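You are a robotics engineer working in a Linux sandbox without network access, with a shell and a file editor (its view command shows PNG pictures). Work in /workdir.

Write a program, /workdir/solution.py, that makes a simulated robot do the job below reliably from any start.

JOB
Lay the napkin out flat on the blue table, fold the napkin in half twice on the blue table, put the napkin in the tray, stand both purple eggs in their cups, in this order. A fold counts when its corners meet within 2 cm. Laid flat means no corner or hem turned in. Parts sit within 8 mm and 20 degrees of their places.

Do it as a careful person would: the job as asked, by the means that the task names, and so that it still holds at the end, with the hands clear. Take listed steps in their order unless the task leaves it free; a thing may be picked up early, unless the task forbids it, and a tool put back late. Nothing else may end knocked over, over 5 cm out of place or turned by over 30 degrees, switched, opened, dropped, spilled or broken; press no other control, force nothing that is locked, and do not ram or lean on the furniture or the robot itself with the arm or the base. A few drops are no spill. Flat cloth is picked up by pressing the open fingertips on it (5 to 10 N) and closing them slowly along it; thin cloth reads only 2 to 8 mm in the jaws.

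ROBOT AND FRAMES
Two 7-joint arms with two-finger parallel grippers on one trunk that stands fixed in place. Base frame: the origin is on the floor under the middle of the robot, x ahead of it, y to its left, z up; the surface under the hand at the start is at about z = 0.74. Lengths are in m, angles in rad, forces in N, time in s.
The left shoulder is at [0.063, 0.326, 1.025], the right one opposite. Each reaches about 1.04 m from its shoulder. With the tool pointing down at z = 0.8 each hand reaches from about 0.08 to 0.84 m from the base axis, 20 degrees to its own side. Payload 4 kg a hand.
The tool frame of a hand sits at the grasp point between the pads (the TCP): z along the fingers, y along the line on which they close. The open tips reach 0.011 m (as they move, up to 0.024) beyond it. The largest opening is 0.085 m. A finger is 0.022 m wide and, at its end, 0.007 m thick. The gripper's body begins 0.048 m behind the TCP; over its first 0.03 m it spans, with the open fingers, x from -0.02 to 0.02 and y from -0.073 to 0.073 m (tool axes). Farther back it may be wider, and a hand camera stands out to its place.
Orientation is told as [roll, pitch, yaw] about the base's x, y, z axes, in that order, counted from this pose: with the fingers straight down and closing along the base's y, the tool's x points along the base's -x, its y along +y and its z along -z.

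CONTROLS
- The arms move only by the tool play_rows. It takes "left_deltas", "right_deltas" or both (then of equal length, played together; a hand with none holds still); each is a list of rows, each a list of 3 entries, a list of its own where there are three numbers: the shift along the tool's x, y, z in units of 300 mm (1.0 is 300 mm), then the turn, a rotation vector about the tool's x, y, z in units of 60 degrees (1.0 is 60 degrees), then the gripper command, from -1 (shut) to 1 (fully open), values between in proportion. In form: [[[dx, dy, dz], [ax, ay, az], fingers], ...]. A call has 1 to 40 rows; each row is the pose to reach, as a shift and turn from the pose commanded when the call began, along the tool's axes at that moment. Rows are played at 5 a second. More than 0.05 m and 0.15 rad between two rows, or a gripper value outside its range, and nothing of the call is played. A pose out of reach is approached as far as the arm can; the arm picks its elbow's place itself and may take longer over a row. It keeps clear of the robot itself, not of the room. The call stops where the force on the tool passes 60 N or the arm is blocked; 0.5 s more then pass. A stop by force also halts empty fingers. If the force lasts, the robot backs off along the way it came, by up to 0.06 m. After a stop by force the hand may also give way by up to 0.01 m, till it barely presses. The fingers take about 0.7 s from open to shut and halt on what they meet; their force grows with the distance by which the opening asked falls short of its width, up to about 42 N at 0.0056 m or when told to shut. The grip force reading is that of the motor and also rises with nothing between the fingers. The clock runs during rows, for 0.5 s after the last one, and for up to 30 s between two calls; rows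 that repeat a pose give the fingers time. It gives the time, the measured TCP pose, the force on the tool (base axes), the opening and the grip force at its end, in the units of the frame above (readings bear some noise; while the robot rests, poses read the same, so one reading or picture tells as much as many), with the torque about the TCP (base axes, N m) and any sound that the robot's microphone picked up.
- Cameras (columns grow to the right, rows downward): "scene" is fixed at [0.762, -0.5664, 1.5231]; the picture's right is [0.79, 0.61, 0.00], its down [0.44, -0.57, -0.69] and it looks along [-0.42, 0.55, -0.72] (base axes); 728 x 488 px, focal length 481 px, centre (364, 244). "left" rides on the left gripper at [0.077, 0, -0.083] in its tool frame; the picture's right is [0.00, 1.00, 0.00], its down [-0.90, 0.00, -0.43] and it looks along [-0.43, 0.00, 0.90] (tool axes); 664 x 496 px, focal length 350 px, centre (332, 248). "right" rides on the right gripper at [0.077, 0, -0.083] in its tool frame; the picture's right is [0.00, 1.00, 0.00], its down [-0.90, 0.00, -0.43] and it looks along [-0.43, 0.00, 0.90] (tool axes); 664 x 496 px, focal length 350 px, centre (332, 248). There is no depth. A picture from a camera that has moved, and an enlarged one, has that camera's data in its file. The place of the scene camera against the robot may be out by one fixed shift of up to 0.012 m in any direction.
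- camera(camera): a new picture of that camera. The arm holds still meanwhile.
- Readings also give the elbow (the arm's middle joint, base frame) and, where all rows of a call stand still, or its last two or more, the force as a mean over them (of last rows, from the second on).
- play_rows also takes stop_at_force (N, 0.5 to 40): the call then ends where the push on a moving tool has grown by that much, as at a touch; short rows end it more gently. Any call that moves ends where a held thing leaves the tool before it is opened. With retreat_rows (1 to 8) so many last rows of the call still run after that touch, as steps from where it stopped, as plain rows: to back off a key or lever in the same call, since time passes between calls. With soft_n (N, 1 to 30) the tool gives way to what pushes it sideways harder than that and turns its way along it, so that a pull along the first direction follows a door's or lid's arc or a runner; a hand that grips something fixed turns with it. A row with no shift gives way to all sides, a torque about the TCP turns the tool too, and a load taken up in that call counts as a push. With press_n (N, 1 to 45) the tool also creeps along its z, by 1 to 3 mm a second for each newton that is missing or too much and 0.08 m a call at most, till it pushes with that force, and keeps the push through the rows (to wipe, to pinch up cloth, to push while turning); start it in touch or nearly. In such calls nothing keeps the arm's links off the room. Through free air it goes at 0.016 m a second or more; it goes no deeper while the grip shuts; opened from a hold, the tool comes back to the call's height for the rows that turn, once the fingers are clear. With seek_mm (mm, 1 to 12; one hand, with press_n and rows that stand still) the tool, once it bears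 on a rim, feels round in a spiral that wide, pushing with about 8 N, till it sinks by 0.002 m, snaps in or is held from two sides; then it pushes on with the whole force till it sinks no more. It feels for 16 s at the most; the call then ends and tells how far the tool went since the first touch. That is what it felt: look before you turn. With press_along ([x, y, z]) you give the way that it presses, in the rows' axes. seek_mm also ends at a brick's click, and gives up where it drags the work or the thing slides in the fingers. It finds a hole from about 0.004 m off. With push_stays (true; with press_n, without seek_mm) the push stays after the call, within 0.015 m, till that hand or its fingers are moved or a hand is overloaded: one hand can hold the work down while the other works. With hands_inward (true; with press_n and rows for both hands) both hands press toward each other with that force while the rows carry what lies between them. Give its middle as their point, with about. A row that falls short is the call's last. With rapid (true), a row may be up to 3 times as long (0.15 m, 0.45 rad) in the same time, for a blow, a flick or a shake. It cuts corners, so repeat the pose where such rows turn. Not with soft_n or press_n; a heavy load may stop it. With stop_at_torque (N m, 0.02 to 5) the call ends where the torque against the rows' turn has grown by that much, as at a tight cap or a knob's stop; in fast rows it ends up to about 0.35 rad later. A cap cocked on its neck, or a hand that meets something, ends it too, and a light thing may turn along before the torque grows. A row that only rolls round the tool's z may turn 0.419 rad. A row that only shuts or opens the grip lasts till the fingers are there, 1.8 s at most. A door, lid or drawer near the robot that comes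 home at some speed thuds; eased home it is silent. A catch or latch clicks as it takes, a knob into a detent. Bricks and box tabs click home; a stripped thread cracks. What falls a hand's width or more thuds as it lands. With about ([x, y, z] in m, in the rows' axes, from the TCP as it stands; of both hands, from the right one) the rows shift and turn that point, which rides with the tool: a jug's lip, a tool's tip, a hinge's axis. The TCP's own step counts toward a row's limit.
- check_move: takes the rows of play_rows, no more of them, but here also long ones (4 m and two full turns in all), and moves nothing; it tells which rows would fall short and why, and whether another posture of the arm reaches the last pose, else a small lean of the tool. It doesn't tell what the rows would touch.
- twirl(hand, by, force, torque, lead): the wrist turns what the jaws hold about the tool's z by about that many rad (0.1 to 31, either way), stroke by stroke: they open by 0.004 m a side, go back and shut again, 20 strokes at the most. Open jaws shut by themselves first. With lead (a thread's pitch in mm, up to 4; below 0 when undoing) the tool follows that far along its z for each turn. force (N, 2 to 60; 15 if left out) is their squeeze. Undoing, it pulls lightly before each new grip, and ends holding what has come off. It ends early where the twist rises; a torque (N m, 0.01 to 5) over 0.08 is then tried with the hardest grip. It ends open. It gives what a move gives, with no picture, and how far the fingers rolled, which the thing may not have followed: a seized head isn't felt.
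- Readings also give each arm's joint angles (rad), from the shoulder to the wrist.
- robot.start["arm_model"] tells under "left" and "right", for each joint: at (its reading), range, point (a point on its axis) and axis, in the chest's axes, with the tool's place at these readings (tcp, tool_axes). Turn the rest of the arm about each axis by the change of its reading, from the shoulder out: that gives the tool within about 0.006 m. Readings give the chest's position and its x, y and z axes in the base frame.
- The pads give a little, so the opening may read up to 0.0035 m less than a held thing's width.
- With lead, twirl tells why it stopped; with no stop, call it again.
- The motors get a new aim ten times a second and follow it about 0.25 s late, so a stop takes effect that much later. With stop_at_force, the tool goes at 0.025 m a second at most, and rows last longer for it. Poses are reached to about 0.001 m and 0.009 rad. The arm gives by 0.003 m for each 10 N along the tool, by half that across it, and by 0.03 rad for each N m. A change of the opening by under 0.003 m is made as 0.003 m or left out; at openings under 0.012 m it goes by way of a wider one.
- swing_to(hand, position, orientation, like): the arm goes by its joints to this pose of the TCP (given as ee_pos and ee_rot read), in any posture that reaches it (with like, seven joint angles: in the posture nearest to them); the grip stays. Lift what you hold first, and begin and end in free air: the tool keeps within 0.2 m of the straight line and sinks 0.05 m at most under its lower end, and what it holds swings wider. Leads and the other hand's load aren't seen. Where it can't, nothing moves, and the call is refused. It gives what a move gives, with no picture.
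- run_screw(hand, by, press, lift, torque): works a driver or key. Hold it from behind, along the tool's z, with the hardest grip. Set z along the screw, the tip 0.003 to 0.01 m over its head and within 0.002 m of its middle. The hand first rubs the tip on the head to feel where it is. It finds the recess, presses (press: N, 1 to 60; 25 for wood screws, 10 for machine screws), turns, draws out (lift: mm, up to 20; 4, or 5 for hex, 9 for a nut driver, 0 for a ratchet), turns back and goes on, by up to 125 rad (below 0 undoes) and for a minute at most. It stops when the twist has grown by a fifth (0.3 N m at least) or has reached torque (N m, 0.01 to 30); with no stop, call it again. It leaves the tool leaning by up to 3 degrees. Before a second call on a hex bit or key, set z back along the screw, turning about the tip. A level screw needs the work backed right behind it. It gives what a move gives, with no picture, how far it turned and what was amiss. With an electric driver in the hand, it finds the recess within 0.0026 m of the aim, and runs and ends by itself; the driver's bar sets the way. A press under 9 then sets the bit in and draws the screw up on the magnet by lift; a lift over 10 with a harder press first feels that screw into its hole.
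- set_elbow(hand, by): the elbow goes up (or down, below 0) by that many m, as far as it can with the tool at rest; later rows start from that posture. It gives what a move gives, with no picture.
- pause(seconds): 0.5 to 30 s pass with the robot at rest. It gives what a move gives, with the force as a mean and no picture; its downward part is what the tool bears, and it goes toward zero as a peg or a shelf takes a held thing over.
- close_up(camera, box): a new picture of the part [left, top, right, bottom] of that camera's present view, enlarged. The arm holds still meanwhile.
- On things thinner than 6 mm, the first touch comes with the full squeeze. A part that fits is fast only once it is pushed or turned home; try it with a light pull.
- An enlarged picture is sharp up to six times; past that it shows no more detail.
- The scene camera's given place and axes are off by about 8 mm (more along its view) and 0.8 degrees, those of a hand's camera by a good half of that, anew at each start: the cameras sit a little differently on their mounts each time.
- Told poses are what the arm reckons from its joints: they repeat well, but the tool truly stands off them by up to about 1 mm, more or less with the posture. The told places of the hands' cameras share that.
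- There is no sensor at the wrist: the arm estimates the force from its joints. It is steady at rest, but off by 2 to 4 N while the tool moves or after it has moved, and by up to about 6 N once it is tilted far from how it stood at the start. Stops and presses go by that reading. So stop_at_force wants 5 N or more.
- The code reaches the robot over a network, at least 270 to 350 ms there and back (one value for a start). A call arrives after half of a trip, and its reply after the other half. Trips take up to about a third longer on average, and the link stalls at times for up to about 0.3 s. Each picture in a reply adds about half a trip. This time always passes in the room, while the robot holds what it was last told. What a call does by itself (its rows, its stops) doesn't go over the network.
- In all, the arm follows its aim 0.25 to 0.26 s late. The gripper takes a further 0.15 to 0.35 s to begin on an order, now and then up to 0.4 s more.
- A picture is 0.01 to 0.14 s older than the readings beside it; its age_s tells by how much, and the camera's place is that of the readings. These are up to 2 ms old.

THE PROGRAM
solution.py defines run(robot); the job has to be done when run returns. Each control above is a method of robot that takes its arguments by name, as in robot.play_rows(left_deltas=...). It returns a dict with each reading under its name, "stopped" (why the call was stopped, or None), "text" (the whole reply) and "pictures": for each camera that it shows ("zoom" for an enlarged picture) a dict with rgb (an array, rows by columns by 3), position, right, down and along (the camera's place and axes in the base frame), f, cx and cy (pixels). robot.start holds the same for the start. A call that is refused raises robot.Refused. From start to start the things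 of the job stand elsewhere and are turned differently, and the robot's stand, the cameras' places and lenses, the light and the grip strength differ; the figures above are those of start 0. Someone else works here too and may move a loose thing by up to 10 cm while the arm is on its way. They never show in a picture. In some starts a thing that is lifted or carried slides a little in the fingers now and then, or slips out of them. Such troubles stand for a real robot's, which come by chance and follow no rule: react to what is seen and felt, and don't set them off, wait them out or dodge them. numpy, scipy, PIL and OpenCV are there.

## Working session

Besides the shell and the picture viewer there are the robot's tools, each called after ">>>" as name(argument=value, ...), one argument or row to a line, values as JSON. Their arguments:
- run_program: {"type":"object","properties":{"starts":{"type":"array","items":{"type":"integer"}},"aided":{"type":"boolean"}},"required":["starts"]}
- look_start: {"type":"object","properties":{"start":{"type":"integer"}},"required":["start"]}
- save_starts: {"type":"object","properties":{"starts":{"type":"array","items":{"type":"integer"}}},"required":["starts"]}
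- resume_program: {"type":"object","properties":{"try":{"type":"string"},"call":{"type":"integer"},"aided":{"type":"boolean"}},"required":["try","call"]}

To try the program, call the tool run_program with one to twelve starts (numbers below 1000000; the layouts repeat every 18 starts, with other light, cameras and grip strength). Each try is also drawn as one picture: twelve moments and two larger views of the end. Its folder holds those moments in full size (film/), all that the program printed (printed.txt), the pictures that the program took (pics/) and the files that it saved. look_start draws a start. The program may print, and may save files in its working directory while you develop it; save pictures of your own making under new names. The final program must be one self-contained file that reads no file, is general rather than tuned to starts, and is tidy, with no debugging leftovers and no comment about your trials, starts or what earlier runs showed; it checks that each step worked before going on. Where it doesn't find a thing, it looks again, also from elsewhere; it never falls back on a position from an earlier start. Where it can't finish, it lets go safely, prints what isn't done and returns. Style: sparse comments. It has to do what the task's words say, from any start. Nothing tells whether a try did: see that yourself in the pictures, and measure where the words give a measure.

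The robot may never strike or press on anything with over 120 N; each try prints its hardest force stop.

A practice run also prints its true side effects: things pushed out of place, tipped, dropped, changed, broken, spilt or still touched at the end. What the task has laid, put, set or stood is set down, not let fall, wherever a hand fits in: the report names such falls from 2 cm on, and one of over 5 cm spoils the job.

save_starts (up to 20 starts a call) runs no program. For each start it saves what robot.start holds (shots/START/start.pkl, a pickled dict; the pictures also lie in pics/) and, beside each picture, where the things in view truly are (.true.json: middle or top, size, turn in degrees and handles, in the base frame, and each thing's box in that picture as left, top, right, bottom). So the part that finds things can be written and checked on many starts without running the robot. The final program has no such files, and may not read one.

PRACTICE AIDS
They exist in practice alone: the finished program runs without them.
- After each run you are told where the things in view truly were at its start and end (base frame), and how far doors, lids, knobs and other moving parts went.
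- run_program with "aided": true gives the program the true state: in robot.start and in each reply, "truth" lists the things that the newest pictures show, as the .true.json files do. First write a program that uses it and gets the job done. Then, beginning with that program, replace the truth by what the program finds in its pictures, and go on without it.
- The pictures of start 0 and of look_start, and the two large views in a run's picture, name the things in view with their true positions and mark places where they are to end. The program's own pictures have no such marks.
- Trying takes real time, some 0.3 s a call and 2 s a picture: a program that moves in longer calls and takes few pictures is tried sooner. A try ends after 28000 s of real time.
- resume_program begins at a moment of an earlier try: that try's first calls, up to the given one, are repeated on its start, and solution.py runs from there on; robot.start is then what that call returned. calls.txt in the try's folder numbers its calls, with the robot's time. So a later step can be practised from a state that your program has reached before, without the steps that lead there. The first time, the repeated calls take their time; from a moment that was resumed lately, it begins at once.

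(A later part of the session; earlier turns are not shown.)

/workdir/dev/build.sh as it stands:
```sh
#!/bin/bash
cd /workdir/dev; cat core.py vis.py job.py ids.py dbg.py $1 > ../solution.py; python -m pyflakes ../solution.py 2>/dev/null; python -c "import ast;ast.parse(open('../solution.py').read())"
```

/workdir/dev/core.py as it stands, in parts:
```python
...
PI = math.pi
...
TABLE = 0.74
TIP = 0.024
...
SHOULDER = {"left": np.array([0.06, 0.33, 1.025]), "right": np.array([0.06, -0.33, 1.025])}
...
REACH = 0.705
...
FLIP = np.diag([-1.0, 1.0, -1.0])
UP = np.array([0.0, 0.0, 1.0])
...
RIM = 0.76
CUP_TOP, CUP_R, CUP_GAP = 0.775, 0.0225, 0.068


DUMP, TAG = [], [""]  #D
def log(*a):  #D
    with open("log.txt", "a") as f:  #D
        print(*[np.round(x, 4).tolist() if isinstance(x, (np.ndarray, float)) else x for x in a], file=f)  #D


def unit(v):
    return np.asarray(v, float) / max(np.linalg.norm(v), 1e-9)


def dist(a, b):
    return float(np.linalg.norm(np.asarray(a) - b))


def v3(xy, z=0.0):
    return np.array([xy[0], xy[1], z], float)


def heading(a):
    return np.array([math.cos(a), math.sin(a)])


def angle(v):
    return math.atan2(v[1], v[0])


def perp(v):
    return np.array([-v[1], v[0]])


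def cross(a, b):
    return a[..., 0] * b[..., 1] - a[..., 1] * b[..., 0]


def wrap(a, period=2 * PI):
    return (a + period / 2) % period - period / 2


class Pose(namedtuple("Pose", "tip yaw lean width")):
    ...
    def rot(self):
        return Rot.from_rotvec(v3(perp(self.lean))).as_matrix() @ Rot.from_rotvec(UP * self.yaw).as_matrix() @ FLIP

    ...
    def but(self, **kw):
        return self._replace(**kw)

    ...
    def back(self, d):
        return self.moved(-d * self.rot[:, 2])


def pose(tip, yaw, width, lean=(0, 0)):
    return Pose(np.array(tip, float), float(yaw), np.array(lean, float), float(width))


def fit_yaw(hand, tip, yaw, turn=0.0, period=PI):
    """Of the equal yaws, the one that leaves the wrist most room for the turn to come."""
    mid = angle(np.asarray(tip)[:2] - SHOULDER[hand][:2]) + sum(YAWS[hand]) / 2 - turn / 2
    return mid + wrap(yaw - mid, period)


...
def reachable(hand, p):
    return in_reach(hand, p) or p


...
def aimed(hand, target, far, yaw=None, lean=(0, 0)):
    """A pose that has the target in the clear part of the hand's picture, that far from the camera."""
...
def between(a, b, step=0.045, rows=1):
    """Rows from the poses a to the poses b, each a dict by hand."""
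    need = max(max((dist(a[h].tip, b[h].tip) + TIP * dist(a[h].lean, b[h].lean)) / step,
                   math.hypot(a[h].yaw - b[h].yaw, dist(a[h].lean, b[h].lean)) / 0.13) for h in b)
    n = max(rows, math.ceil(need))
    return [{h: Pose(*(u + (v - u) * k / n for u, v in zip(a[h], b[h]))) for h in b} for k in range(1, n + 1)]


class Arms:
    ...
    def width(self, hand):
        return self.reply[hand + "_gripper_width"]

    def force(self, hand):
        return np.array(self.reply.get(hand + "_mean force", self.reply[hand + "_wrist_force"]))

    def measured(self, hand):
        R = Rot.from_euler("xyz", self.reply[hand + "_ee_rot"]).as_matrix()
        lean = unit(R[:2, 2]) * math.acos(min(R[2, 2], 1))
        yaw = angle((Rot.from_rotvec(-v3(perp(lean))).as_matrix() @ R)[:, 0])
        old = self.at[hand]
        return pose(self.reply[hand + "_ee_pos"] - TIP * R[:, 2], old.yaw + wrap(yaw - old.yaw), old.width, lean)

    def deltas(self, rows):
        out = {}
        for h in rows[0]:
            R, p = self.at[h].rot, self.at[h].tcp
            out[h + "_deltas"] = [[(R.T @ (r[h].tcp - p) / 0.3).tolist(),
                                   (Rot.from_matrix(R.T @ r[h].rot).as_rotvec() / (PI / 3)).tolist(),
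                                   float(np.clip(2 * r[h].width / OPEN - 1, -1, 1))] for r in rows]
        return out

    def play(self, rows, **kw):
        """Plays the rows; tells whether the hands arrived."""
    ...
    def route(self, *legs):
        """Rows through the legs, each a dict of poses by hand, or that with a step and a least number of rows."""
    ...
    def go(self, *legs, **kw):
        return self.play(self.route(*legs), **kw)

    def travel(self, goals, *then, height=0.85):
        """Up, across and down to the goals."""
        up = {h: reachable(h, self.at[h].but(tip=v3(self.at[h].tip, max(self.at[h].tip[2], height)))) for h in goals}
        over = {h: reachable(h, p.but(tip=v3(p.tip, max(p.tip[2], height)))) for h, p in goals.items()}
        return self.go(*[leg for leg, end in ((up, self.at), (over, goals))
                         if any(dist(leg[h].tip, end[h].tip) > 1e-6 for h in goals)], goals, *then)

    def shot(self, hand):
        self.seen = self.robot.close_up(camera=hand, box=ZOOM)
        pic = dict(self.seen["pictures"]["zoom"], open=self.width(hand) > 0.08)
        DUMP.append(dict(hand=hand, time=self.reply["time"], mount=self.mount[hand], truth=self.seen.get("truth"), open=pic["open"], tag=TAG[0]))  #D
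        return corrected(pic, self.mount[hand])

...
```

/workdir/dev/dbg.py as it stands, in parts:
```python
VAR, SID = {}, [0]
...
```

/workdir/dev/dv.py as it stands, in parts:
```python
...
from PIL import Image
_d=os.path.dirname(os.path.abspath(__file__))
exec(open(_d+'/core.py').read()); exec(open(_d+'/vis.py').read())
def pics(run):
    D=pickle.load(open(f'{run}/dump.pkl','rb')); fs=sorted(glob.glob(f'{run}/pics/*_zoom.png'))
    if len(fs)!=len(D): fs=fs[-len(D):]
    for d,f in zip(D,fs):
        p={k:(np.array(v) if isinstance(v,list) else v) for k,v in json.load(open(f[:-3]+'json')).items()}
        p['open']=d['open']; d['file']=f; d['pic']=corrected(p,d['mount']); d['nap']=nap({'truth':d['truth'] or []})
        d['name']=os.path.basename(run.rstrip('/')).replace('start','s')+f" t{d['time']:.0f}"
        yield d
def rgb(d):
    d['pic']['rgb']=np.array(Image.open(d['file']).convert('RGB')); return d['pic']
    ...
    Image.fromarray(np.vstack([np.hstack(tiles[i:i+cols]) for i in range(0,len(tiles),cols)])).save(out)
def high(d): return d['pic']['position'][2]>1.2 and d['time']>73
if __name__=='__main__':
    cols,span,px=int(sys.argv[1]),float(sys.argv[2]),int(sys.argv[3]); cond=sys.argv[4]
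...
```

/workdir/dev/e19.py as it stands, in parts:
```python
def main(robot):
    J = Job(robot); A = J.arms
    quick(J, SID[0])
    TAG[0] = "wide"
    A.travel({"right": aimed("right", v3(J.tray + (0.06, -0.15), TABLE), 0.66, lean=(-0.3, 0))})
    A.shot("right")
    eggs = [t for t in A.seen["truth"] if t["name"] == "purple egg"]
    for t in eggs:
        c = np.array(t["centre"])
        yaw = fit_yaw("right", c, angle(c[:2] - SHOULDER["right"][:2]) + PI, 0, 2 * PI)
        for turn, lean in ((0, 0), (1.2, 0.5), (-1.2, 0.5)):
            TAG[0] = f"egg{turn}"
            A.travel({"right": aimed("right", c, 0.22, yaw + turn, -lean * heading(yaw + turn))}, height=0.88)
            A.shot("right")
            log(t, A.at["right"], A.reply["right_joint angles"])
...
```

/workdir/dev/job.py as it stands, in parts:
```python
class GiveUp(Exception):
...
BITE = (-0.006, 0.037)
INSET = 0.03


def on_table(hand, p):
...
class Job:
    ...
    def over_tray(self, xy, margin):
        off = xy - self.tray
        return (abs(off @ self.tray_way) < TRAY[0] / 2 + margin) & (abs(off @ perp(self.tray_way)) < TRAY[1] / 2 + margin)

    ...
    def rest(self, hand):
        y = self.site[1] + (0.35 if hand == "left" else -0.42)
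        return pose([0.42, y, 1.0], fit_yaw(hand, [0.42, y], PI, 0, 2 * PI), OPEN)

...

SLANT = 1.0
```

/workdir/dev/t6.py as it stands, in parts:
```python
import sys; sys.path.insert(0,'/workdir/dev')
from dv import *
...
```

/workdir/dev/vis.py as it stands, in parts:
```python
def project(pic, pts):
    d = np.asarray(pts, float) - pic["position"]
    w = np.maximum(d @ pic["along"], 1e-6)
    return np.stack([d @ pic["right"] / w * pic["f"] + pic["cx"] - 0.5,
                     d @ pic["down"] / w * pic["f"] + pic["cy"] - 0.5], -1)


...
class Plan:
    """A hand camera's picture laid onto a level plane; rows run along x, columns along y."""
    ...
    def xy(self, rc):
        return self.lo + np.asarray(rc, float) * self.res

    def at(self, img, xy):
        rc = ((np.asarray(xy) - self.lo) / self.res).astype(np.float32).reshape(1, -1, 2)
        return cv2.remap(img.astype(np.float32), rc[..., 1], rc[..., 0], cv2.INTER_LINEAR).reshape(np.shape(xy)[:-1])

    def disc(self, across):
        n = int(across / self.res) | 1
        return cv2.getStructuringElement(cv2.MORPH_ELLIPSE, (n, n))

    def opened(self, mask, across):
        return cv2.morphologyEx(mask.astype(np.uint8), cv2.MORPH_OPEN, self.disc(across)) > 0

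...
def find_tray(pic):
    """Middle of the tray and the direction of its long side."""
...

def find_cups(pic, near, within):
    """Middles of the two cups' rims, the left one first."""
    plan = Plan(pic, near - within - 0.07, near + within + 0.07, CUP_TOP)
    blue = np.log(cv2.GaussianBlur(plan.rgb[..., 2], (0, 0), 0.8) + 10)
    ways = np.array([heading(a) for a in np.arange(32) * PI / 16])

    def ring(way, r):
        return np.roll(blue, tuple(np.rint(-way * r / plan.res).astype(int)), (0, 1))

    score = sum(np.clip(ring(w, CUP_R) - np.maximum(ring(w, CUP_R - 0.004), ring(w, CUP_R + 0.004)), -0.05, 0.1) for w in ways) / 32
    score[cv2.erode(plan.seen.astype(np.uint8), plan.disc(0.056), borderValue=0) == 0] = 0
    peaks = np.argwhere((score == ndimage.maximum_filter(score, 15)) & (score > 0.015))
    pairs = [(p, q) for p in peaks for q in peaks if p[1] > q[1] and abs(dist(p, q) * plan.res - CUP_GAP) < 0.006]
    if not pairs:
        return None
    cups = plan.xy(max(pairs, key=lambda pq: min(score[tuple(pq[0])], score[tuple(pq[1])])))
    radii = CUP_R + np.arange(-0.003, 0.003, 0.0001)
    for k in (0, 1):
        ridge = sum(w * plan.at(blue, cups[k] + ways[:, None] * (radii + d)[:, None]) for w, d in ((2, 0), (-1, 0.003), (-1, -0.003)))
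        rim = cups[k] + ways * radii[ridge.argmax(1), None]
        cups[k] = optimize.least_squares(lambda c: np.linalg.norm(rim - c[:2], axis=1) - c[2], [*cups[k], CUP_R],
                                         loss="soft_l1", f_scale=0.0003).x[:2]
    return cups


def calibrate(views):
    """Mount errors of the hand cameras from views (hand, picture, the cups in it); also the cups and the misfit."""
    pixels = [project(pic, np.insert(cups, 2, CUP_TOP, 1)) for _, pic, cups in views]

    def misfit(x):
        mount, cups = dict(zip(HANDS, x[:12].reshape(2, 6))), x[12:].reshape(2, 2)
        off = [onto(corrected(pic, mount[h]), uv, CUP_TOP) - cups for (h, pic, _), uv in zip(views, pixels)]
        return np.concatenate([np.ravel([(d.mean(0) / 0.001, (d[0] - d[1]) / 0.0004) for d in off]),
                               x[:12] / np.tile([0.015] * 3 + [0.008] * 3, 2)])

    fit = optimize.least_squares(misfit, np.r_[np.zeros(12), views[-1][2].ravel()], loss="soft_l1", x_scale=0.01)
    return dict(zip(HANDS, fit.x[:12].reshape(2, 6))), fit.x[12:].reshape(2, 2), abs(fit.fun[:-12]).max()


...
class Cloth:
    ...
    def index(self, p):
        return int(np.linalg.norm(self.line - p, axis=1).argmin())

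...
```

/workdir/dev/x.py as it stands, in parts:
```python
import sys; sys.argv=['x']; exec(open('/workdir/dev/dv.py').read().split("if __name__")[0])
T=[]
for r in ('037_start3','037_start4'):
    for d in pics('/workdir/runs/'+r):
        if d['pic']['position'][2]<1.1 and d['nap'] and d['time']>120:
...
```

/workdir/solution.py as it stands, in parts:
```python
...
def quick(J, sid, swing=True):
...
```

View /workdir/w/m.png

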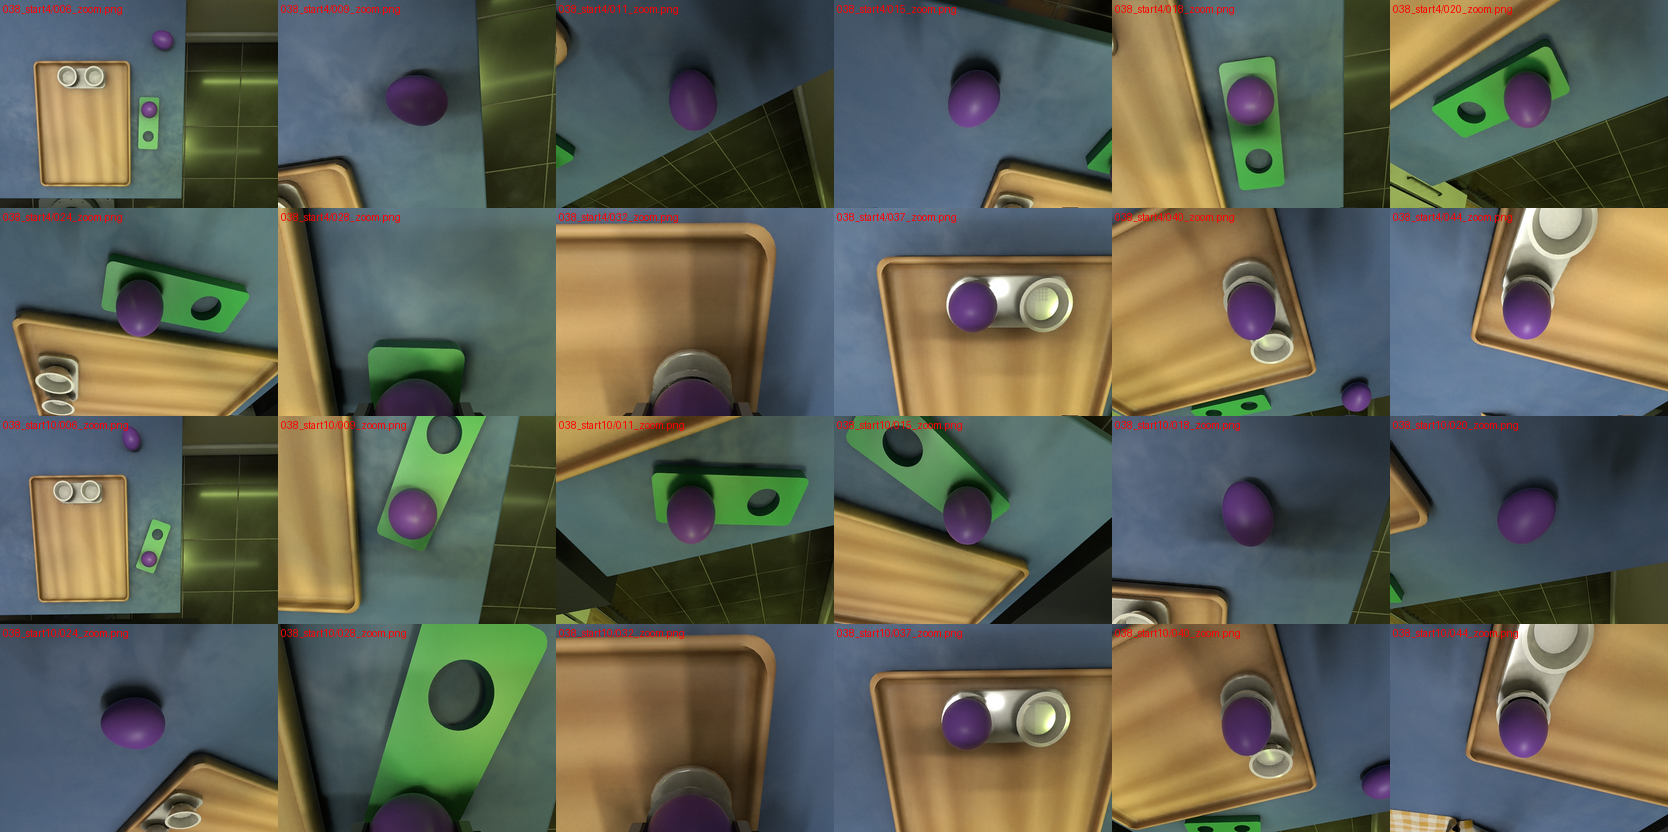

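```bash
cd /workdir/dev; cat > t9.py <<'E'
import sys; exec(open('/workdir/dev/dv.py').read().split("if __name__")[0].replace("os.path.dirname(os.path.abspath(__file__))","'/workdir/dev'"))
def purple(pic):
    r,g,b=cv2.GaussianBlur(pic["rgb"].astype(np.float32),(0,0),1.0).transpose(2,0,1)
    return np.minimum(r,b)>1.1*g+2
def tangents(pic,c):
    m=cv2.morphologyEx(purple(pic).astype(np.uint8),cv2.MORPH_OPEN,np.ones((5,5)))
    cs=cv2.findContours(m,cv2.RETR_EXTERNAL,cv2.CHAIN_APPROX_NONE)[0]
    uv=project(pic,c); cs=[k[:,0] for k in cs if len(k)>40]
    k=min(cs,key=lambda k:dist(k.mean(0),uv))+0.5-[pic["cx"],pic["cy"]]
    d=np.array([heading(a) for a in np.arange(36)*PI/18]); s=(k@d.T).max(0)+0.3
    n=np.c_[d,-s/pic["f"]]@np.array([pic["right"],pic["down"],pic["along"]])
    return n/np.linalg.norm(n,axis=1,keepdims=True)
U=[];Hh=[]
for r in ('038_start1','038_start4','038_start10'):
    D=[d for d in pics('/workdir/runs/'+r) if d['tag'][:3] in('egg','cup')]
    for i in range(0,len(D),3):
        pic=rgb(D[i]); eggs=[t for t in D[i]['truth'] if t['name']=='purple egg']
        t=min(eggs,key=lambda t:dist(project(pic,t['centre']),[332,248])); c=np.array(t['centre'])
        N=[tangents(rgb(d),c) for d in D[i:i+3]]; O=np.concatenate([n@d['pic']['position'] for n,d in zip(N,D[i:i+3])]); N=np.vstack(N)
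        def res(x):
            u=N@unit(x[3:6]); return np.r_[(N@x[:3]+np.sqrt(x[6]**2+(x[7]**2-x[6]**2)*u*u)+x[8]*u*(1-u*u)-O)*1000,np.linalg.norm(x[3:6])-1]
        a=UP if t['tilt']<45 else v3(heading(math.radians(t['yaw'])))
        best=min((optimize.least_squares(res,[*c,*a0,0.0215,0.0275,0],loss='soft_l1',f_scale=0.3,x_scale=[.01]*3+[1]*3+[.01]*3) for a0 in (a,v3(perp(a))+a[2]*UP)),key=lambda f:f.cost)
        x=best.x; print(r,t['yaw'],t['tilt'],np.round((x[:3]-c)*1000,1),'az',round(math.degrees(angle(x[3:5]))),'tilt',round(math.degrees(math.acos(unit(x[3:6])[2]))),np.round(x[6:]*1000,2),np.round(best.fun.std(),2))
E
python3 t9.py
```

```text
038_start1 173.0 90 [-0.5 -0.4  0.9] az 173 tilt 90 [21.1  27.53 -2.2 ] 0.2
038_start1 59.0 90 [0.3 0.1 0.7] az 59 tilt 92 [21.09 27.69 -2.11] 0.21
038_start4 69.0 90 [0.3 1.  0.6] az 70 tilt 92 [20.94 27.7  -1.67] 0.21
038_start4 88.0 0 [-0.2  1.2 -2.3] az -43 tilt 3 [20.05 28.18  4.01] 0.47
038_start4 178.0 0 [0.1 0.4 0.5] az -142 tilt 2 [20.77 27.95 -1.87] 0.25
038_start10 70.0 0 [-0.4  0.8 -2. ] az -20 tilt 4 [20.21 28.6   2.44] 0.61
038_start10 25.0 90 [0.7 0.7 0.5] az 25 tilt 90 [21.18 27.67 -2.1 ] 0.17
038_start10 160.0 0 [0.8 0.3 0.3] az -162 tilt 1 [20.85 27.95 -2.41] 0.33
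```

```bash
cd /workdir; grep -rn "check_move" dev/*.py | head -5; grep -rhiE "fall short|falls short|would|reachable|All .* rows" runs/00*/log.txt runs/00*/printed.txt runs/01*/log.txt 2>/dev/null | cut -c1-330 | sort | uniq -c | sort -rn | head -8; grep -rh "check_move" runs/*/calls.txt | head -3 | cut -c1-200
```

```text
      1    ! 44.9 left hand out of reach, approached as far as the arm can: row 2 (row 2: the arm would meet the other arm; short by 0.017 m and 0.017 rad)
      1    ! 43.6 left hand out of reach, approached as far as the arm can: row 10 (row 10: the arm would meet the other arm; short by 0.032 m and 0.087 rad)
      1    ! 265.7 left hand out of reach, approached as far as the arm can: row 2 (row 2: the arm would meet the other arm; short by 0.042 m and 0.017 rad)
      1    ! 261.1 right hand out of reach, approached as far as the arm can: row 4 (row 4: the arm would meet the other arm; short by 0.003 m and 0.017 rad)
      1    ! 243.1 right hand out of reach, approached as far as the arm can: row 10 (row 10: the arm would meet the other arm; short by 0.013 m and 0.017 rad)
      1    ! 118.7 right hand out of reach, approached as far as the arm can: row 2 (row 2: the arm would meet the other arm; short by 0.019 m and 0.017 rad)
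      1    ! 105.7 right hand out of reach, approached as far as the arm can: row 11 (row 11: the arm would meet the other arm; short by 0.04 m and 0.087 rad)
      1    ! 105.7 left hand out of reach, approached as far as the arm can: row 11 (row 11: the arm would meet the other arm; short by 0.017 m and 0.035 rad)
5 24.5 s check_move
6 24.8 s check_move
7 25.2 s check_move
```

```bash
cd /workdir; for f in $(grep -rl "check_move" runs/*/calls.txt | head -2); do d=$(dirname $f); echo $d; cat $d/log.txt $d/printed.txt 2>/dev/null | head -14 | cut -c1-420; done
```

```text
runs/019_start0
(0.7, 0.4) (0.4, 0.38) ['stopped', 'text', 'every row is in reach', 'truth', 'pictures'] every row is in reach
(0.4, 0.05) (0.7, 0.03) ['stopped', 'text', 'every row is in reach', 'truth', 'pictures'] every row is in reach
(0.7, 0.05) (0.4, 0.03) ['stopped', 'text', 'every row is in reach', 'truth', 'pictures'] every row is in reach
(0.4, 0.25) (0.7, 0.25) ['stopped', 'text', 'every row is in reach', 'truth', 'pictures'] every row is in reach
(0.5, 0.1) (0.5, 0.0) ['stopped', 'text', 'every row is in reach', 'truth', 'pictures'] every row is in reach
(0.5, 0.3) (0.5, 0.0) ['stopped', 'text', 'every row is in reach', 'truth', 'pictures'] every row is in reach
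   ! 29.4 right hand out of reach, approached as far as the arm can: row 11 (row 11: joint 4 at its end (1 is at the shoulder); short by 0.019 m and 0.0 rad)
[array([-0.2,  0.3, -0.9]), array([ 0.7,  0.8, -0.5])] 0.1496
   ! 33.9 right hand out of reach, approached as far as the arm can: row 14 (row 14: joint 4 at its end (1 is at the shoulder); short by 0.006 m and 0.0 rad)
[array([-0.5, -0.4,  0.3]), array([-1.4,  1.1,  0.6])] 0.2756 [0.0019, 0.0019]
```

```bash
cd /workdir/dev; python3 - <<'E'
import re
c=open('core.py').read()
c=c.replace('''def fit_yaw(hand''','''def pose_of(tip, rot, width):
    R = rot @ FLIP
    lean = unit(R[:2, 2]) * math.acos(min(R[2, 2], 1))
    return pose(tip, angle((Rot.from_rotvec(-v3(perp(lean))).as_matrix() @ R)[:, 0]), width, lean)


def fit_yaw(hand''',1)
old=c[c.index("        R = Rot.from_euler(\"xyz\", self.reply[hand"):c.index("    def deltas")]
c=c.replace(old,'''        old, rot = self.at[hand], Rot.from_euler("xyz", self.reply[hand + "_ee_rot"]).as_matrix() @ FLIP
        p = pose_of(self.reply[hand + "_ee_pos"] + TIP * rot[:, 2], rot, old.width)
        return p.but(yaw=old.yaw + wrap(p.yaw - old.yaw))

''')
old=c[c.index("    def travel("):c.index("    def shot")]
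c=c.replace(old,'''    def way_to(self, goals, height):
        """Legs up, across and down to the goals."""
        up = {h: reachable(h, self.at[h].but(tip=v3(self.at[h].tip, max(self.at[h].tip[2], height)))) for h in goals}
        over = {h: reachable(h, p.but(tip=v3(p.tip, max(p.tip[2], height)))) for h, p in goals.items()}
        return [leg for leg, end in ((up, self.at), (over, goals)) if any(dist(leg[h].tip, end[h].tip) > 1e-6 for h in goals)] + [goals]

    def travel(self, goals, *then, height=0.85):
        return self.go(*self.way_to(goals, height), *then)

    def can(self, *legs):
        rows = self.route(*legs)
        text = self.robot.check_move(**self.deltas(rows[::-math.ceil(len(rows) / 40)][::-1]))["text"]
        log("  can", text[:200])  #D
        return "every row is in reach" in text

''')
c=c.replace("CUP_TOP, CUP_R, CUP_GAP = 0.775, 0.0225, 0.068\n","CUP_TOP, CUP_R, CUP_GAP = 0.775, 0.0225, 0.068\nEGG_R, EGG_L, EGG_POINT = 0.0212, 0.0276, 0.0022\nSEAT = 0.7905\nWAYS = np.array([[math.cos(a), math.sin(a)] for a in np.arange(32) * PI / 16])\n")
open('core.py','w').write(c)
v=open('vis.py').read()
old=v[v.index("def find_cups"):v.index("def calibrate")]
v=v.replace(old,'''def find_rims(pic, near, within):
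    """Middles of what look like cups' rims, the plainest first."""
    plan = Plan(pic, near - within - 0.07, near + within + 0.07, CUP_TOP)
    blue = np.log(cv2.GaussianBlur(plan.rgb[..., 2], (0, 0), 0.8) + 10)

    def ring(way, r):
        return np.roll(blue, tuple(np.rint(-way * r / plan.res).astype(int)), (0, 1))

    def exact(middle):
        radii = CUP_R + np.arange(-0.003, 0.003, 0.0001)
        ridge = sum(w * plan.at(blue, middle + WAYS[:, None] * (radii + d)[:, None]) for w, d in ((2, 0), (-1, 0.003), (-1, -0.003)))
        rim = middle + WAYS * radii[ridge.argmax(1), None]
        return optimize.least_squares(lambda c: np.linalg.norm(rim - c[:2], axis=1) - c[2], [*middle, CUP_R],
                                      loss="soft_l1", f_scale=0.0003).x[:2]

    score = sum(np.clip(ring(w, CUP_R) - np.maximum(ring(w, CUP_R - 0.004), ring(w, CUP_R + 0.004)), -0.05, 0.1) for w in WAYS) / 32
    score[cv2.erode(plan.seen.astype(np.uint8), plan.disc(0.056), borderValue=0) == 0] = 0
    peaks = np.argwhere((score == ndimage.maximum_filter(score, 15)) & (score > 0.015))
    return [exact(plan.xy(p)) for p in sorted(peaks, key=lambda p: -score[tuple(p)])[:6]]


def find_cups(pic, near, within, eggs=()):
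    """Middles of the two cups, the left one first; a cup may be hidden under one of the eggs."""
    places = find_rims(pic, near, within) + [egg[:2] for egg in eggs]
    pairs = (np.array([p, q]) for i, p in enumerate(places) for q in places[:i] if abs(dist(p, q) - CUP_GAP) < 0.006)
    return next((pair[np.argsort(-pair[:, 1])] for pair in pairs), None)


''')
v+='''

Egg = namedtuple("Egg", "middle axis")


def find_eggs(pic):
    """For each egg its rough middle, and its outline as the normals of planes that touch it."""
    r, g, b = cv2.GaussianBlur(pic["rgb"].astype(np.float32), (0, 0), 1.0).transpose(2, 0, 1)
    purple = cv2.morphologyEx((np.minimum(r, b) > 1.1 * g + 2).astype(np.uint8), cv2.MORPH_OPEN, np.ones((5, 5)))
    for line in cv2.findContours(purple, cv2.RETR_EXTERNAL, cv2.CHAIN_APPROX_NONE)[0]:
        extent = ((line[:, 0] + 0.5 - [pic["cx"], pic["cy"]]) @ WAYS.T).max(0) + 0.3
        normals = np.c_[WAYS, -extent / pic["f"]] @ np.array([pic["right"], pic["down"], pic["along"]])
        normals /= np.linalg.norm(normals, axis=1, keepdims=True)
        ray = np.linalg.lstsq(normals, np.full(len(WAYS), -0.023), rcond=None)[0]
        scale = (CUP_TOP - pic["position"][2]) / ray[2]
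        if 0.7 < scale < 1.35:
            yield pic["position"] + ray * scale, normals


def fit_egg(views, near):
    """The egg, its axis toward the pointed end, that fits the views (camera's place, outline); None if none does."""
    if len(views) < 2:
        return None
    normals, offsets = np.vstack([n for _, n in views]), np.concatenate([n @ (eye - near) for eye, n in views])

    def misfit(x):
        u = normals @ unit(x[3:])
        bulge = np.sqrt(EGG_R ** 2 * (1 - u * u) + (EGG_L * u) ** 2) - EGG_POINT * u * (1 - u * u)
        return np.r_[normals @ x[:3] + 1000 * (bulge - offsets), np.linalg.norm(x[3:]) - 1]

    fits = [optimize.least_squares(misfit, [0, 0, 0, *axis], loss="soft_l1", f_scale=0.3) for axis in (UP, *map(v3, WAYS[::8]))]
    best = min(fits, key=lambda fit: fit.cost)
    axis = unit(best.x[3:])
    log("  fit", len(views), near + best.x[:3] / 1000, axis, float(np.median(abs(best.fun))), [round(f.cost, 1) for f in fits])  #D
    return Egg(near + best.x[:3] / 1000, -axis if axis[2] < -0.8 else axis) if np.median(abs(best.fun)) < 1 else None
'''
open('vis.py','w').write(v)
j=open('job.py').read()
j=j.replace("\n\nSLANT = 1.0\n","").replace("INSET = 0.03\n","INSET = 0.03\nSLANT = 1.0\n")
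open('job.py','w').write(j)
E
cat > egg.py <<'E'


EGG_OPEN, EGG_SHUT = 0.062, 0.038
HAND_POINTS = np.array([(x * i, y * j, -z) for i in (-1, 0, 1) for j in (-1, 1) for x, y, z in (
    (0.011, 0.031, 0.003), (0.011, 0.04, 0.003), (0.013, 0.05, 0.035), (0.02, 0.068, 0.07), (0.035, 0.02, 0.11), (0.045, 0.03, 0.2))]
    + [(0.1, y, -z) for y in (-0.03, 0, 0.03) for z in (0.095, 0.125)])


def clearance(p, things):
    """How far the hand keeps from the table and from things, given as points on their tops."""
    points = p.tip + HAND_POINTS @ p.rot.T
    off = points[:, None] - things
    return min(points[:, 2].min() - TABLE, np.maximum(np.hypot(off[..., 0], off[..., 1]) - 0.003, off[..., 2]).min())


def ease(p, things):
    """How well the right hand can take this pose; below zero it cannot."""
    reach, twist = dist(p.wrist, SHOULDER["right"]), abs(p.yaw - fit_yaw("right", p.tip, 0, 0, 1e-6))
    gap = clearance(p, things) if 0.3 < reach < REACH else 0
    return 1 + 50 * min(gap, 0.012) - abs(reach - 0.55) - 0.05 * twist ** 2 if gap > 0.001 else -9


def unwound(p):
    return p.but(yaw=fit_yaw("right", p.tip, p.yaw, 0, 2 * PI))


def egg_grip(egg, yaw, lean=(0, 0)):
    return unwound(pose(egg.middle, yaw, EGG_OPEN, lean).back(-0.008))


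def standing_grips(egg):
    """The grips from which the egg can be stood on its blunt end."""
    tilt, way = math.acos(egg.axis[2]), angle(egg.axis)
    if tilt < 0.6:
        return [egg_grip(egg, angle(w), heading(way) * tilt * (tilt > 0.1)) for w in WAYS[::2]]
    return [egg_grip(egg, way, heading(way) * (tilt - 0.7))]


def carried(grip, egg, to, turn):
    """The hand once it has taken the egg to that place and turned it so."""
    return unwound(pose_of(to + turn.apply(grip.tip - egg.middle), turn.as_matrix() @ grip.rot, EGG_SHUT))


def ways_to_cup(egg, cup, things):
    """Pairs of a grip and a pose at the cup, each with its worth."""
    upright = Rot.from_rotvec(unit(np.cross(egg.axis, UP)) * math.acos(egg.axis[2]) * (egg.axis[2] < 0.995))
    for grip in standing_grips(egg):
        worth = ease(grip, things)
        for way in WAYS[::2] if worth > 0 else ():
            end = carried(grip, egg, v3(cup, SEAT), Rot.from_rotvec(UP * angle(way)) * upright)
            yield worth + ease(end, things) - 0.05 * abs(end.yaw - grip.yaw), grip, end


def ways_to_turn(egg, spots, things):
    """The same for laying the egg down anew, so that it can be stood up from there."""
    for yaw in angle(egg.axis) + np.array([0, PI]):
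        grip = reachable("right", egg_grip(egg, yaw))
        worth = ease(grip, things)
        for spot, way in itertools.product(spots, WAYS[::2]) if worth > 0 else ():
            laid = Egg(v3(spot, TABLE + EGG_R + 0.001), v3(way))
            end = carried(grip, egg, laid.middle, Rot.from_rotvec(UP * (angle(way) - angle(egg.axis))))
            then = ease(standing_grips(laid)[0], things)
            yield worth + ease(end, things) + 2 * then - 0.05 * abs(end.yaw - grip.yaw) - 3 * dist(spot, egg.middle[:2]) - 2, grip, end
E
cat > job2.py <<'E'

    # Eggs

    def egg_scene(self):
        """Rough places of both eggs, points on the stand and the tray's rim, and bare spots on the table."""
        A = self.arms
        eggs = []
        for aside in ((0.08, -0.13), (0.2, -0.13), (-0.05, -0.13), (0.08, 0.2)):
            aim = self.tray + aside
            A.travel({"right": aimed("right", v3(aim, TABLE), 0.68, lean=(-0.3, 0)), "left": self.rest("left")}, height=0.88)
            pic = A.shot("right")
            if aside == (0.08, -0.13):
                self.tray, self.tray_way = find_tray(pic) or (self.tray, self.tray_way)
                plan = Plan(pic, aim - 0.35, aim + 0.35, TABLE + 0.008, 0.004)
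            eggs += [p for p, _ in find_eggs(pic) if all(dist(p, q) > 0.03 for q in eggs)]
            if len(eggs) >= 2:
                break
        r, g, b = plan.rgb.transpose(2, 0, 1)
        stand = plan.opened(g > 1.35 * np.maximum(r, b), 0.012)
        rim = self.over_tray(plan.grid, 0.002) & ~self.over_tray(plan.grid, -0.008)
        bare = cv2.erode((plan.seen & (b > 1.1 * r) & ~stand).astype(np.uint8), plan.disc(0.11), borderValue=0) > 0
        things = np.vstack([np.insert(plan.grid[stand], 2, TABLE + 0.015, 1), np.insert(plan.grid[rim], 2, RIM, 1)])
        return eggs, things, plan.grid[::4, ::4][bare[::4, ::4]]

    def egg_view(self, near):
        pic = self.arms.shot("right")
        return [(pic["position"], outline) for p, outline in find_eggs(pic) if dist(p[:2], near[:2]) < 0.025][:1]

    def egg_views(self, near):
        """The egg's outlines from two sides and from above."""
        sides = [aimed("right", near, 0.28, lean=0.6 * way - (0.18, 0)) for way in WAYS[4::8]]
        sides.sort(key=lambda p: abs(dist(p.wrist, SHOULDER["right"]) - 0.52))
        views = []
        for p in sides[:2] + [aimed("right", near, 0.24, lean=(-0.18, 0))]:
            self.arms.travel({"right": p}, height=0.86)
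            views += self.egg_view(near)
        return views

    def look_at_cups(self):
        A = self.arms
        for far, within in ((0.3, 0.04), (0.55, 0.15), (0.3, 0.04)):
            near = self.cups.mean(0)
            A.travel({"right": aimed("right", v3(near, CUP_TOP), far, lean=(-0.18, 0))}, height=0.88)
            pic = A.shot("right")
            cups = find_cups(pic, near, within, [p for p, _ in find_eggs(pic)])
            log("cups", cups)  #D
            if cups is not None:
                self.cups = cups
                if dist(cups.mean(0), near) < 0.02 and within < 0.1:
                    return
        raise GiveUp("the cups were not found")

    def move_egg(self, egg, views, options, things):
        """Takes the egg by the best of the options that the arm can do; tells whether there was one."""
        A = self.arms
        others = things[things[:, 2] > CUP_TOP]
        for _, grip, end in sorted((o for o in options if o[0] > 0), key=lambda o: -o[0])[:12]:
            for z in (0.804, 0.86):
                across = [{"right": p.but(tip=v3(p.tip, z), width=EGG_SHUT)} for p in (grip, end)]
                if all(clearance(row["right"], things) > 0.002 and (z > 0.85 or all(dist(row["right"].tip[:2], q[:2]) > 0.035 for q in others))
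                       for row in between(*across, 0.015)):
                    break
            approach = A.way_to({"right": grip.back(0.1)}, 0.88)
            log("  try", grip, end, z)  #D
            if A.can(*approach, {"right": grip}, *across, {"right": end}):
                break
        else:
            return False
        A.go(*approach)
        last = self.egg_view(egg.middle)
        seen = last and fit_egg(views + last, egg.middle)
        if not seen or dist(seen.middle, egg.middle) > 0.003:
            return True
        if A.go({"right": grip.back(0.045)}) and A.go(({"right": grip}, 0.02), stop_at_force=12):
            A.play([{"right": grip.but(width=w)} for w in (0.052, 0.045, EGG_SHUT, EGG_SHUT)])
            log("  grip", A.reply["time"], A.width("right"), A.reply["right_grasp_force"])  #D
            if A.width("right") > EGG_SHUT + 0.002 and A.go((across[0], 0.012), (across[1], 0.02), (across[1], 1, 2)):
                A.go(({"right": end}, 0.01), stop_at_force=12)
                log("  set", A.reply["time"], A.width("right"), A.force("right"))  #D
            elif A.width("right") > EGG_SHUT + 0.002:
                A.go((across[0], 0.02), ({"right": grip.but(width=EGG_SHUT)}, 0.012))
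            A.play([{"right": A.at["right"].but(width=w)} for w in (0.045, 0.052, EGG_OPEN, EGG_OPEN)])
        A.go(({"right": A.at["right"].back(0.08)}, 0.02))
        return True

    def stand_eggs(self):
        for _ in range(12):
            places, things, spots = self.egg_scene()
            self.look_at_cups()
            cup_of = [next((k for k in (0, 1) if dist(p[:2], self.cups[k]) < 0.02), None) for p in places]
            log("EGGS", self.arms.reply["time"], np.array(places), cup_of, egg_truth(self.arms))  #D
            standing = 0
            for i in sorted(range(len(places)), key=lambda i: (cup_of[i] is None, dist(places[i][:2], self.tray))):
                views = self.egg_views(places[i])
                egg = fit_egg(views, places[i])
                if egg and cup_of[i] is not None and egg.axis[2] > 0.975 and egg.middle[2] < SEAT + 0.004:
                    standing += 1
                elif egg:
                    cup = self.cups[cup_of[i] if cup_of[i] is not None else int(0 in cup_of)]
                    near = np.vstack([things, *[np.insert(c + 0.024 * WAYS, 2, CUP_TOP, 1) for c in self.cups],
                                      *[np.insert(p[:2] + 0.02 * WAYS, 2, SEAT + EGG_L, 1) for p in places if p is not places[i]]])
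                    free = sorted((s for s in spots if all(p is places[i] or dist(s, p[:2]) > 0.09 for p in places)), key=lambda s: dist(s, egg.middle[:2]))
                    if any(self.move_egg(egg, views, options, near) for options in (ways_to_cup(egg, cup, near), ways_to_turn(egg, free[:36:3], near))):
                        break
            if standing == 2:
                return
        raise GiveUp("the eggs would not both stand in their cups")
E
cat >> dbg.py <<'E'


def egg_truth(A):
    return [(t["centre"], t["yaw"], t["tilt"]) for t in A.seen.get("truth", []) if t["name"] == "purple egg"]
E
cat > m3.py <<'E'


def main(robot):
    J = Job(robot); A = J.arms
    quick(J, SID[0])
    J.stand_eggs()
E
cat build.sh; sed -i 's/vis.py job.py/vis.py egg.py job.py job2.py/' build.sh; ./build.sh m3.py; python3 -m pyflakes ../solution.py 2>/dev/null | head; python3 -c "import ast;ast.parse(open('../solution.py').read())"
```

```text
#!/bin/bash
cd /workdir/dev; cat core.py vis.py job.py ids.py dbg.py $1 > ../solution.py; python -m pyflakes ../solution.py 2>/dev/null; python -c "import ast;ast.parse(open('../solution.py').read())"
```

>>> run_program(
  starts=[1,4,9],
  aided=true,
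)

```text
start 1: the program ran to its end; ended at 496 s after 425 calls; force stops 0; side effects: none; picture: runs/039_start1/film.png
truly, at the start (base frame, m): napkin middle [0.592, 0.152, 0.757], its own corners [[0.576, 0.114, 0.741], [0.488, 0.175, 0.751], [0.522, 0.257, 0.741], [0.732, 0.102, 0.741]], 31% lying open; blue table top [0.597, 0.248, 0.74], turned 90.0 degrees; breakfast tray top [0.452, -0.23, 0.745], turned -90.0 degrees; purple egg middle [0.346, -0.41, 0.761], turned 173.0 degrees; purple egg middle [0.666, -0.392, 0.761], turned 59.0 degrees; tray middle [0.452, -0.23, 0.75], turned -90.0 degrees; double egg cup middle [0.575, -0.23, 0.76], turned 90.0 degrees; drying stand middle [0.487, -0.415, 0.747], turned -180.0 degrees
truly, at the end (base frame, m): napkin middle [0.592, 0.152, 0.757], its own corners [[0.576, 0.114, 0.741], [0.488, 0.175, 0.751], [0.522, 0.257, 0.741], [0.732, 0.102, 0.741]], 31% lying open; blue table top [0.597, 0.248, 0.74], turned 90.0 degrees; breakfast tray top [0.452, -0.23, 0.745], turned -90.0 degrees; purple egg middle [0.575, -0.197, 0.79], turned 79.0 degrees; purple egg middle [0.678, -0.392, 0.761], turned 35.0 degrees; drying stand middle [0.487, -0.415, 0.747], turned -180.0 degrees; double egg cup middle [0.575, -0.23, 0.76], turned 90.0 degrees; green iced cake middle [0.417, 0.45, 0.752], turned -175.0 degrees; pink cake box right side middle [0.45, 0.542, 0.741], turned to 0.0 degrees (shut 90.0, open 0.0); tray middle [0.452, -0.23, 0.75], turned -90.0 degrees; pink cake box right back ear middle [0.538, 0.542, 0.741], turned to 0.0 degrees (shut 90.0, open 0.0); pink cake box middle [0.45, 0.65, 0.741], turned -90.0 degrees; pink cake box back wall middle [0.538, 0.65, 0.741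], turned to -0.0 degrees (shut 90.0, open 0.0); pink cake box right lid wing middle [0.624, 0.552, 0.741], turned to 0.0 degrees (shut 90.0, open 0.0); pink cake box lid middle [0.621, 0.65, 0.741], turned to -0.0 degrees (shut 90.0, open 0.0); pink cake box left side middle [0.45, 0.758, 0.741], turned to 0.0 degrees (shut 90.0, open 0.0)
truly, parts that move: pink cake box right side turns from 90 (shut) to 0 (open) degrees: 0 at the start, 0 to 0 on the way, 0 at the end; pink cake box right back ear turns from 90 (shut) to 0 (open) degrees: 0 at the start, 0 to 0 on the way, 0 at the end; pink cake box right front ear turns from 90 (shut) to 0 (open) degrees: -0 at the start, -0 to -0 on the way, -0 at the end; pink cake box front wall turns from 90 (shut) to 0 (open) degrees: -0 at the start, -0 to -0 on the way, -0 at the end; pink cake box wall top turns from 90 (shut) to 0 (open) degrees: -0 at the start, -0 to -0 on the way, -0 at the end; pink cake box inner wall turns from 90 (shut) to 0 (open) degrees: 0 at the start, 0 to 0 on the way, 0 at the end; pink cake box back wall turns from 90 (shut) to 0 (open) degrees: -0 at the start, -0 to -0 on the way, -0 at the end; pink cake box right lid wing turns from 90 (shut) to 0 (open) degrees: 0 at the start, 0 to 0 on the way, 0 at the end

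start 4: the program ran to its end; ended at 252 s after 131 calls; force stops 0; side effects: none; picture: runs/039_start4/film.png
truly, at the start (base frame, m): napkin middle [0.582, 0.204, 0.757], its own corners [[0.572, 0.151, 0.74], [0.495, 0.159, 0.745], [0.527, 0.286, 0.742], [0.756, 0.202, 0.743]], 34% lying open; blue table top [0.647, 0.248, 0.74], turned 90.0 degrees; breakfast tray top [0.502, -0.23, 0.745], turned -90.0 degrees; purple egg middle [0.715, -0.438, 0.761], turned 69.0 degrees; purple egg middle [0.542, -0.405, 0.775], turned 88.0 degrees; green iced cake middle [0.467, 0.45, 0.752], turned -175.0 degrees; drying stand middle [0.508, -0.404, 0.747], turned 178.0 degrees; pink cake box right side middle [0.5, 0.542, 0.741], turned to 0.0 degrees (shut 90.0, open 0.0)
truly, at the end (base frame, m): napkin middle [0.582, 0.204, 0.757], its own corners [[0.572, 0.151, 0.74], [0.495, 0.159, 0.745], [0.527, 0.286, 0.742], [0.756, 0.202, 0.743]], 34% lying open; blue table top [0.647, 0.248, 0.74], turned 90.0 degrees; breakfast tray top [0.502, -0.23, 0.745], turned -90.0 degrees; purple egg middle [0.624, -0.263, 0.79], turned 93.0 degrees; purple egg middle [0.626, -0.195, 0.79], turned 88.0 degrees; double egg cup middle [0.625, -0.23, 0.76], turned 90.0 degrees; tray middle [0.502, -0.23, 0.75], turned -90.0 degrees; green iced cake middle [0.467, 0.45, 0.752], turned -175.0 degrees; drying stand middle [0.507, -0.402, 0.747], turned 179.0 degrees; pink cake box right front ear middle [0.41, 0.542, 0.741], turned to -0.0 degrees (shut 90.0, open 0.0); pink cake box right side middle [0.5, 0.542, 0.741], turned to 0.0 degrees (shut 90.0, open 0.0); pink cake box front wall middle [0.412, 0.65, 0.741], turned to -0.0 degrees (shut 90.0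, open 0.0); pink cake box wall top middle [0.387, 0.65, 0.741], turned to -0.0 degrees (shut 90.0, open 0.0); pink cake box inner wall middle [0.363, 0.65, 0.741], turned to 0.0 degrees (shut 90.0, open 0.0); pink cake box right back ear middle [0.588, 0.542, 0.741], turned to 0.0 degrees (shut 90.0, open 0.0); pink cake box middle [0.5, 0.65, 0.741], turned -90.0 degrees
truly, parts that move: pink cake box right side turns from 90 (shut) to 0 (open) degrees: 0 at the start, 0 to 0 on the way, 0 at the end; pink cake box right front ear turns from 90 (shut) to 0 (open) degrees: -0 at the start, -0 to -0 on the way, -0 at the end; pink cake box right back ear turns from 90 (shut) to 0 (open) degrees: 0 at the start, 0 to 0 on the way, 0 at the end; pink cake box front wall turns from 90 (shut) to 0 (open) degrees: -0 at the start, -0 to -0 on the way, -0 at the end; pink cake box wall top turns from 90 (shut) to 0 (open) degrees: -0 at the start, -0 to -0 on the way, -0 at the end; pink cake box inner wall turns from 90 (shut) to 0 (open) degrees: 0 at the start, 0 to 0 on the way, 0 at the end; pink cake box back wall turns from 90 (shut) to 0 (open) degrees: -0 at the start, -0 to -0 on the way, -0 at the end; pink cake box right lid wing turns from 90 (shut) to 0 (open) degrees: 0 at the start, 0 to 0 on the way, 0 at the end

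start 9: the program ran to its end; ended at 424 s after 205 calls; force stops 0; side effects: none; picture: runs/039_start9/film.png
truly, at the start (base frame, m): napkin middle [0.484, 0.236, 0.755], its own corners [[0.448, 0.221, 0.741], [0.393, 0.289, 0.745], [0.506, 0.329, 0.741], [0.594, 0.114, 0.741]], 32% lying open; blue table top [0.547, 0.398, 0.74], turned 90.0 degrees; breakfast tray top [0.402, -0.08, 0.745], turned -90.0 degrees; purple egg middle [0.264, -0.277, 0.761], turned 26.0 degrees; purple egg middle [0.595, -0.292, 0.761], turned 42.0 degrees; double egg cup middle [0.525, -0.08, 0.76], turned 90.0 degrees; tray middle [0.402, -0.08, 0.75], turned -90.0 degrees; drying stand middle [0.437, -0.265, 0.747], turned -180.0 degrees; green iced cake middle [0.367, 0.6, 0.752], turned -175.0 degrees
truly, at the end (base frame, m): napkin middle [0.484, 0.236, 0.755], its own corners [[0.448, 0.221, 0.741], [0.393, 0.289, 0.745], [0.506, 0.329, 0.741], [0.594, 0.114, 0.741]], 32% lying open; blue table top [0.547, 0.398, 0.74], turned 90.0 degrees; breakfast tray top [0.402, -0.08, 0.745], turned -90.0 degrees; purple egg middle [0.264, -0.277, 0.761], turned 26.0 degrees; purple egg middle [0.595, -0.292, 0.761], turned 42.0 degrees; drying stand middle [0.437, -0.265, 0.747], turned -180.0 degrees; tray middle [0.402, -0.08, 0.75], turned -90.0 degrees; double egg cup middle [0.525, -0.08, 0.76], turned 90.0 degrees; green iced cake middle [0.367, 0.6, 0.752], turned -175.0 degrees; pink cake box right side middle [0.4, 0.692, 0.741], turned to 0.0 degrees (shut 90.0, open 0.0); pink cake box right back ear middle [0.488, 0.692, 0.741], turned to 0.0 degrees (shut 90.0, open 0.0); pink cake box right front ear middle [0.31, 0.692, 0.741],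 turned to -0.0 degrees (shut 90.0, open 0.0); pink cake box middle [0.4, 0.8, 0.741], turned -90.0 degrees; pink cake box right lid wing middle [0.574, 0.702, 0.741], turned to 0.0 degrees (shut 90.0, open 0.0); pink cake box back wall middle [0.489, 0.8, 0.741], turned to -0.0 degrees (shut 90.0, open 0.0); pink cake box front wall middle [0.312, 0.8, 0.741], turned to -0.0 degrees (shut 90.0, open 0.0)
truly, parts that move: pink cake box right side turns from 90 (shut) to 0 (open) degrees: 0 at the start, 0 to 0 on the way, 0 at the end; pink cake box right back ear turns from 90 (shut) to 0 (open) degrees: 0 at the start, 0 to 0 on the way, 0 at the end; pink cake box right front ear turns from 90 (shut) to 0 (open) degrees: -0 at the start, -0 to -0 on the way, -0 at the end; pink cake box right lid wing turns from 90 (shut) to 0 (open) degrees: 0 at the start, 0 to 0 on the way, 0 at the end; pink cake box back wall turns from 90 (shut) to 0 (open) degrees: -0 at the start, -0 to -0 on the way, -0 at the end; pink cake box front wall turns from 90 (shut) to 0 (open) degrees: -0 at the start, -0 to -0 on the way, -0 at the end; pink cake box lid turns from 90 (shut) to 0 (open) degrees: -0 at the start, -0 to -0 on the way, -0 at the end; pink cake box left side turns from 90 (shut) to 0 (open) degrees: 0 at the start, 0 to 0 on the way, 0 at the end
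```

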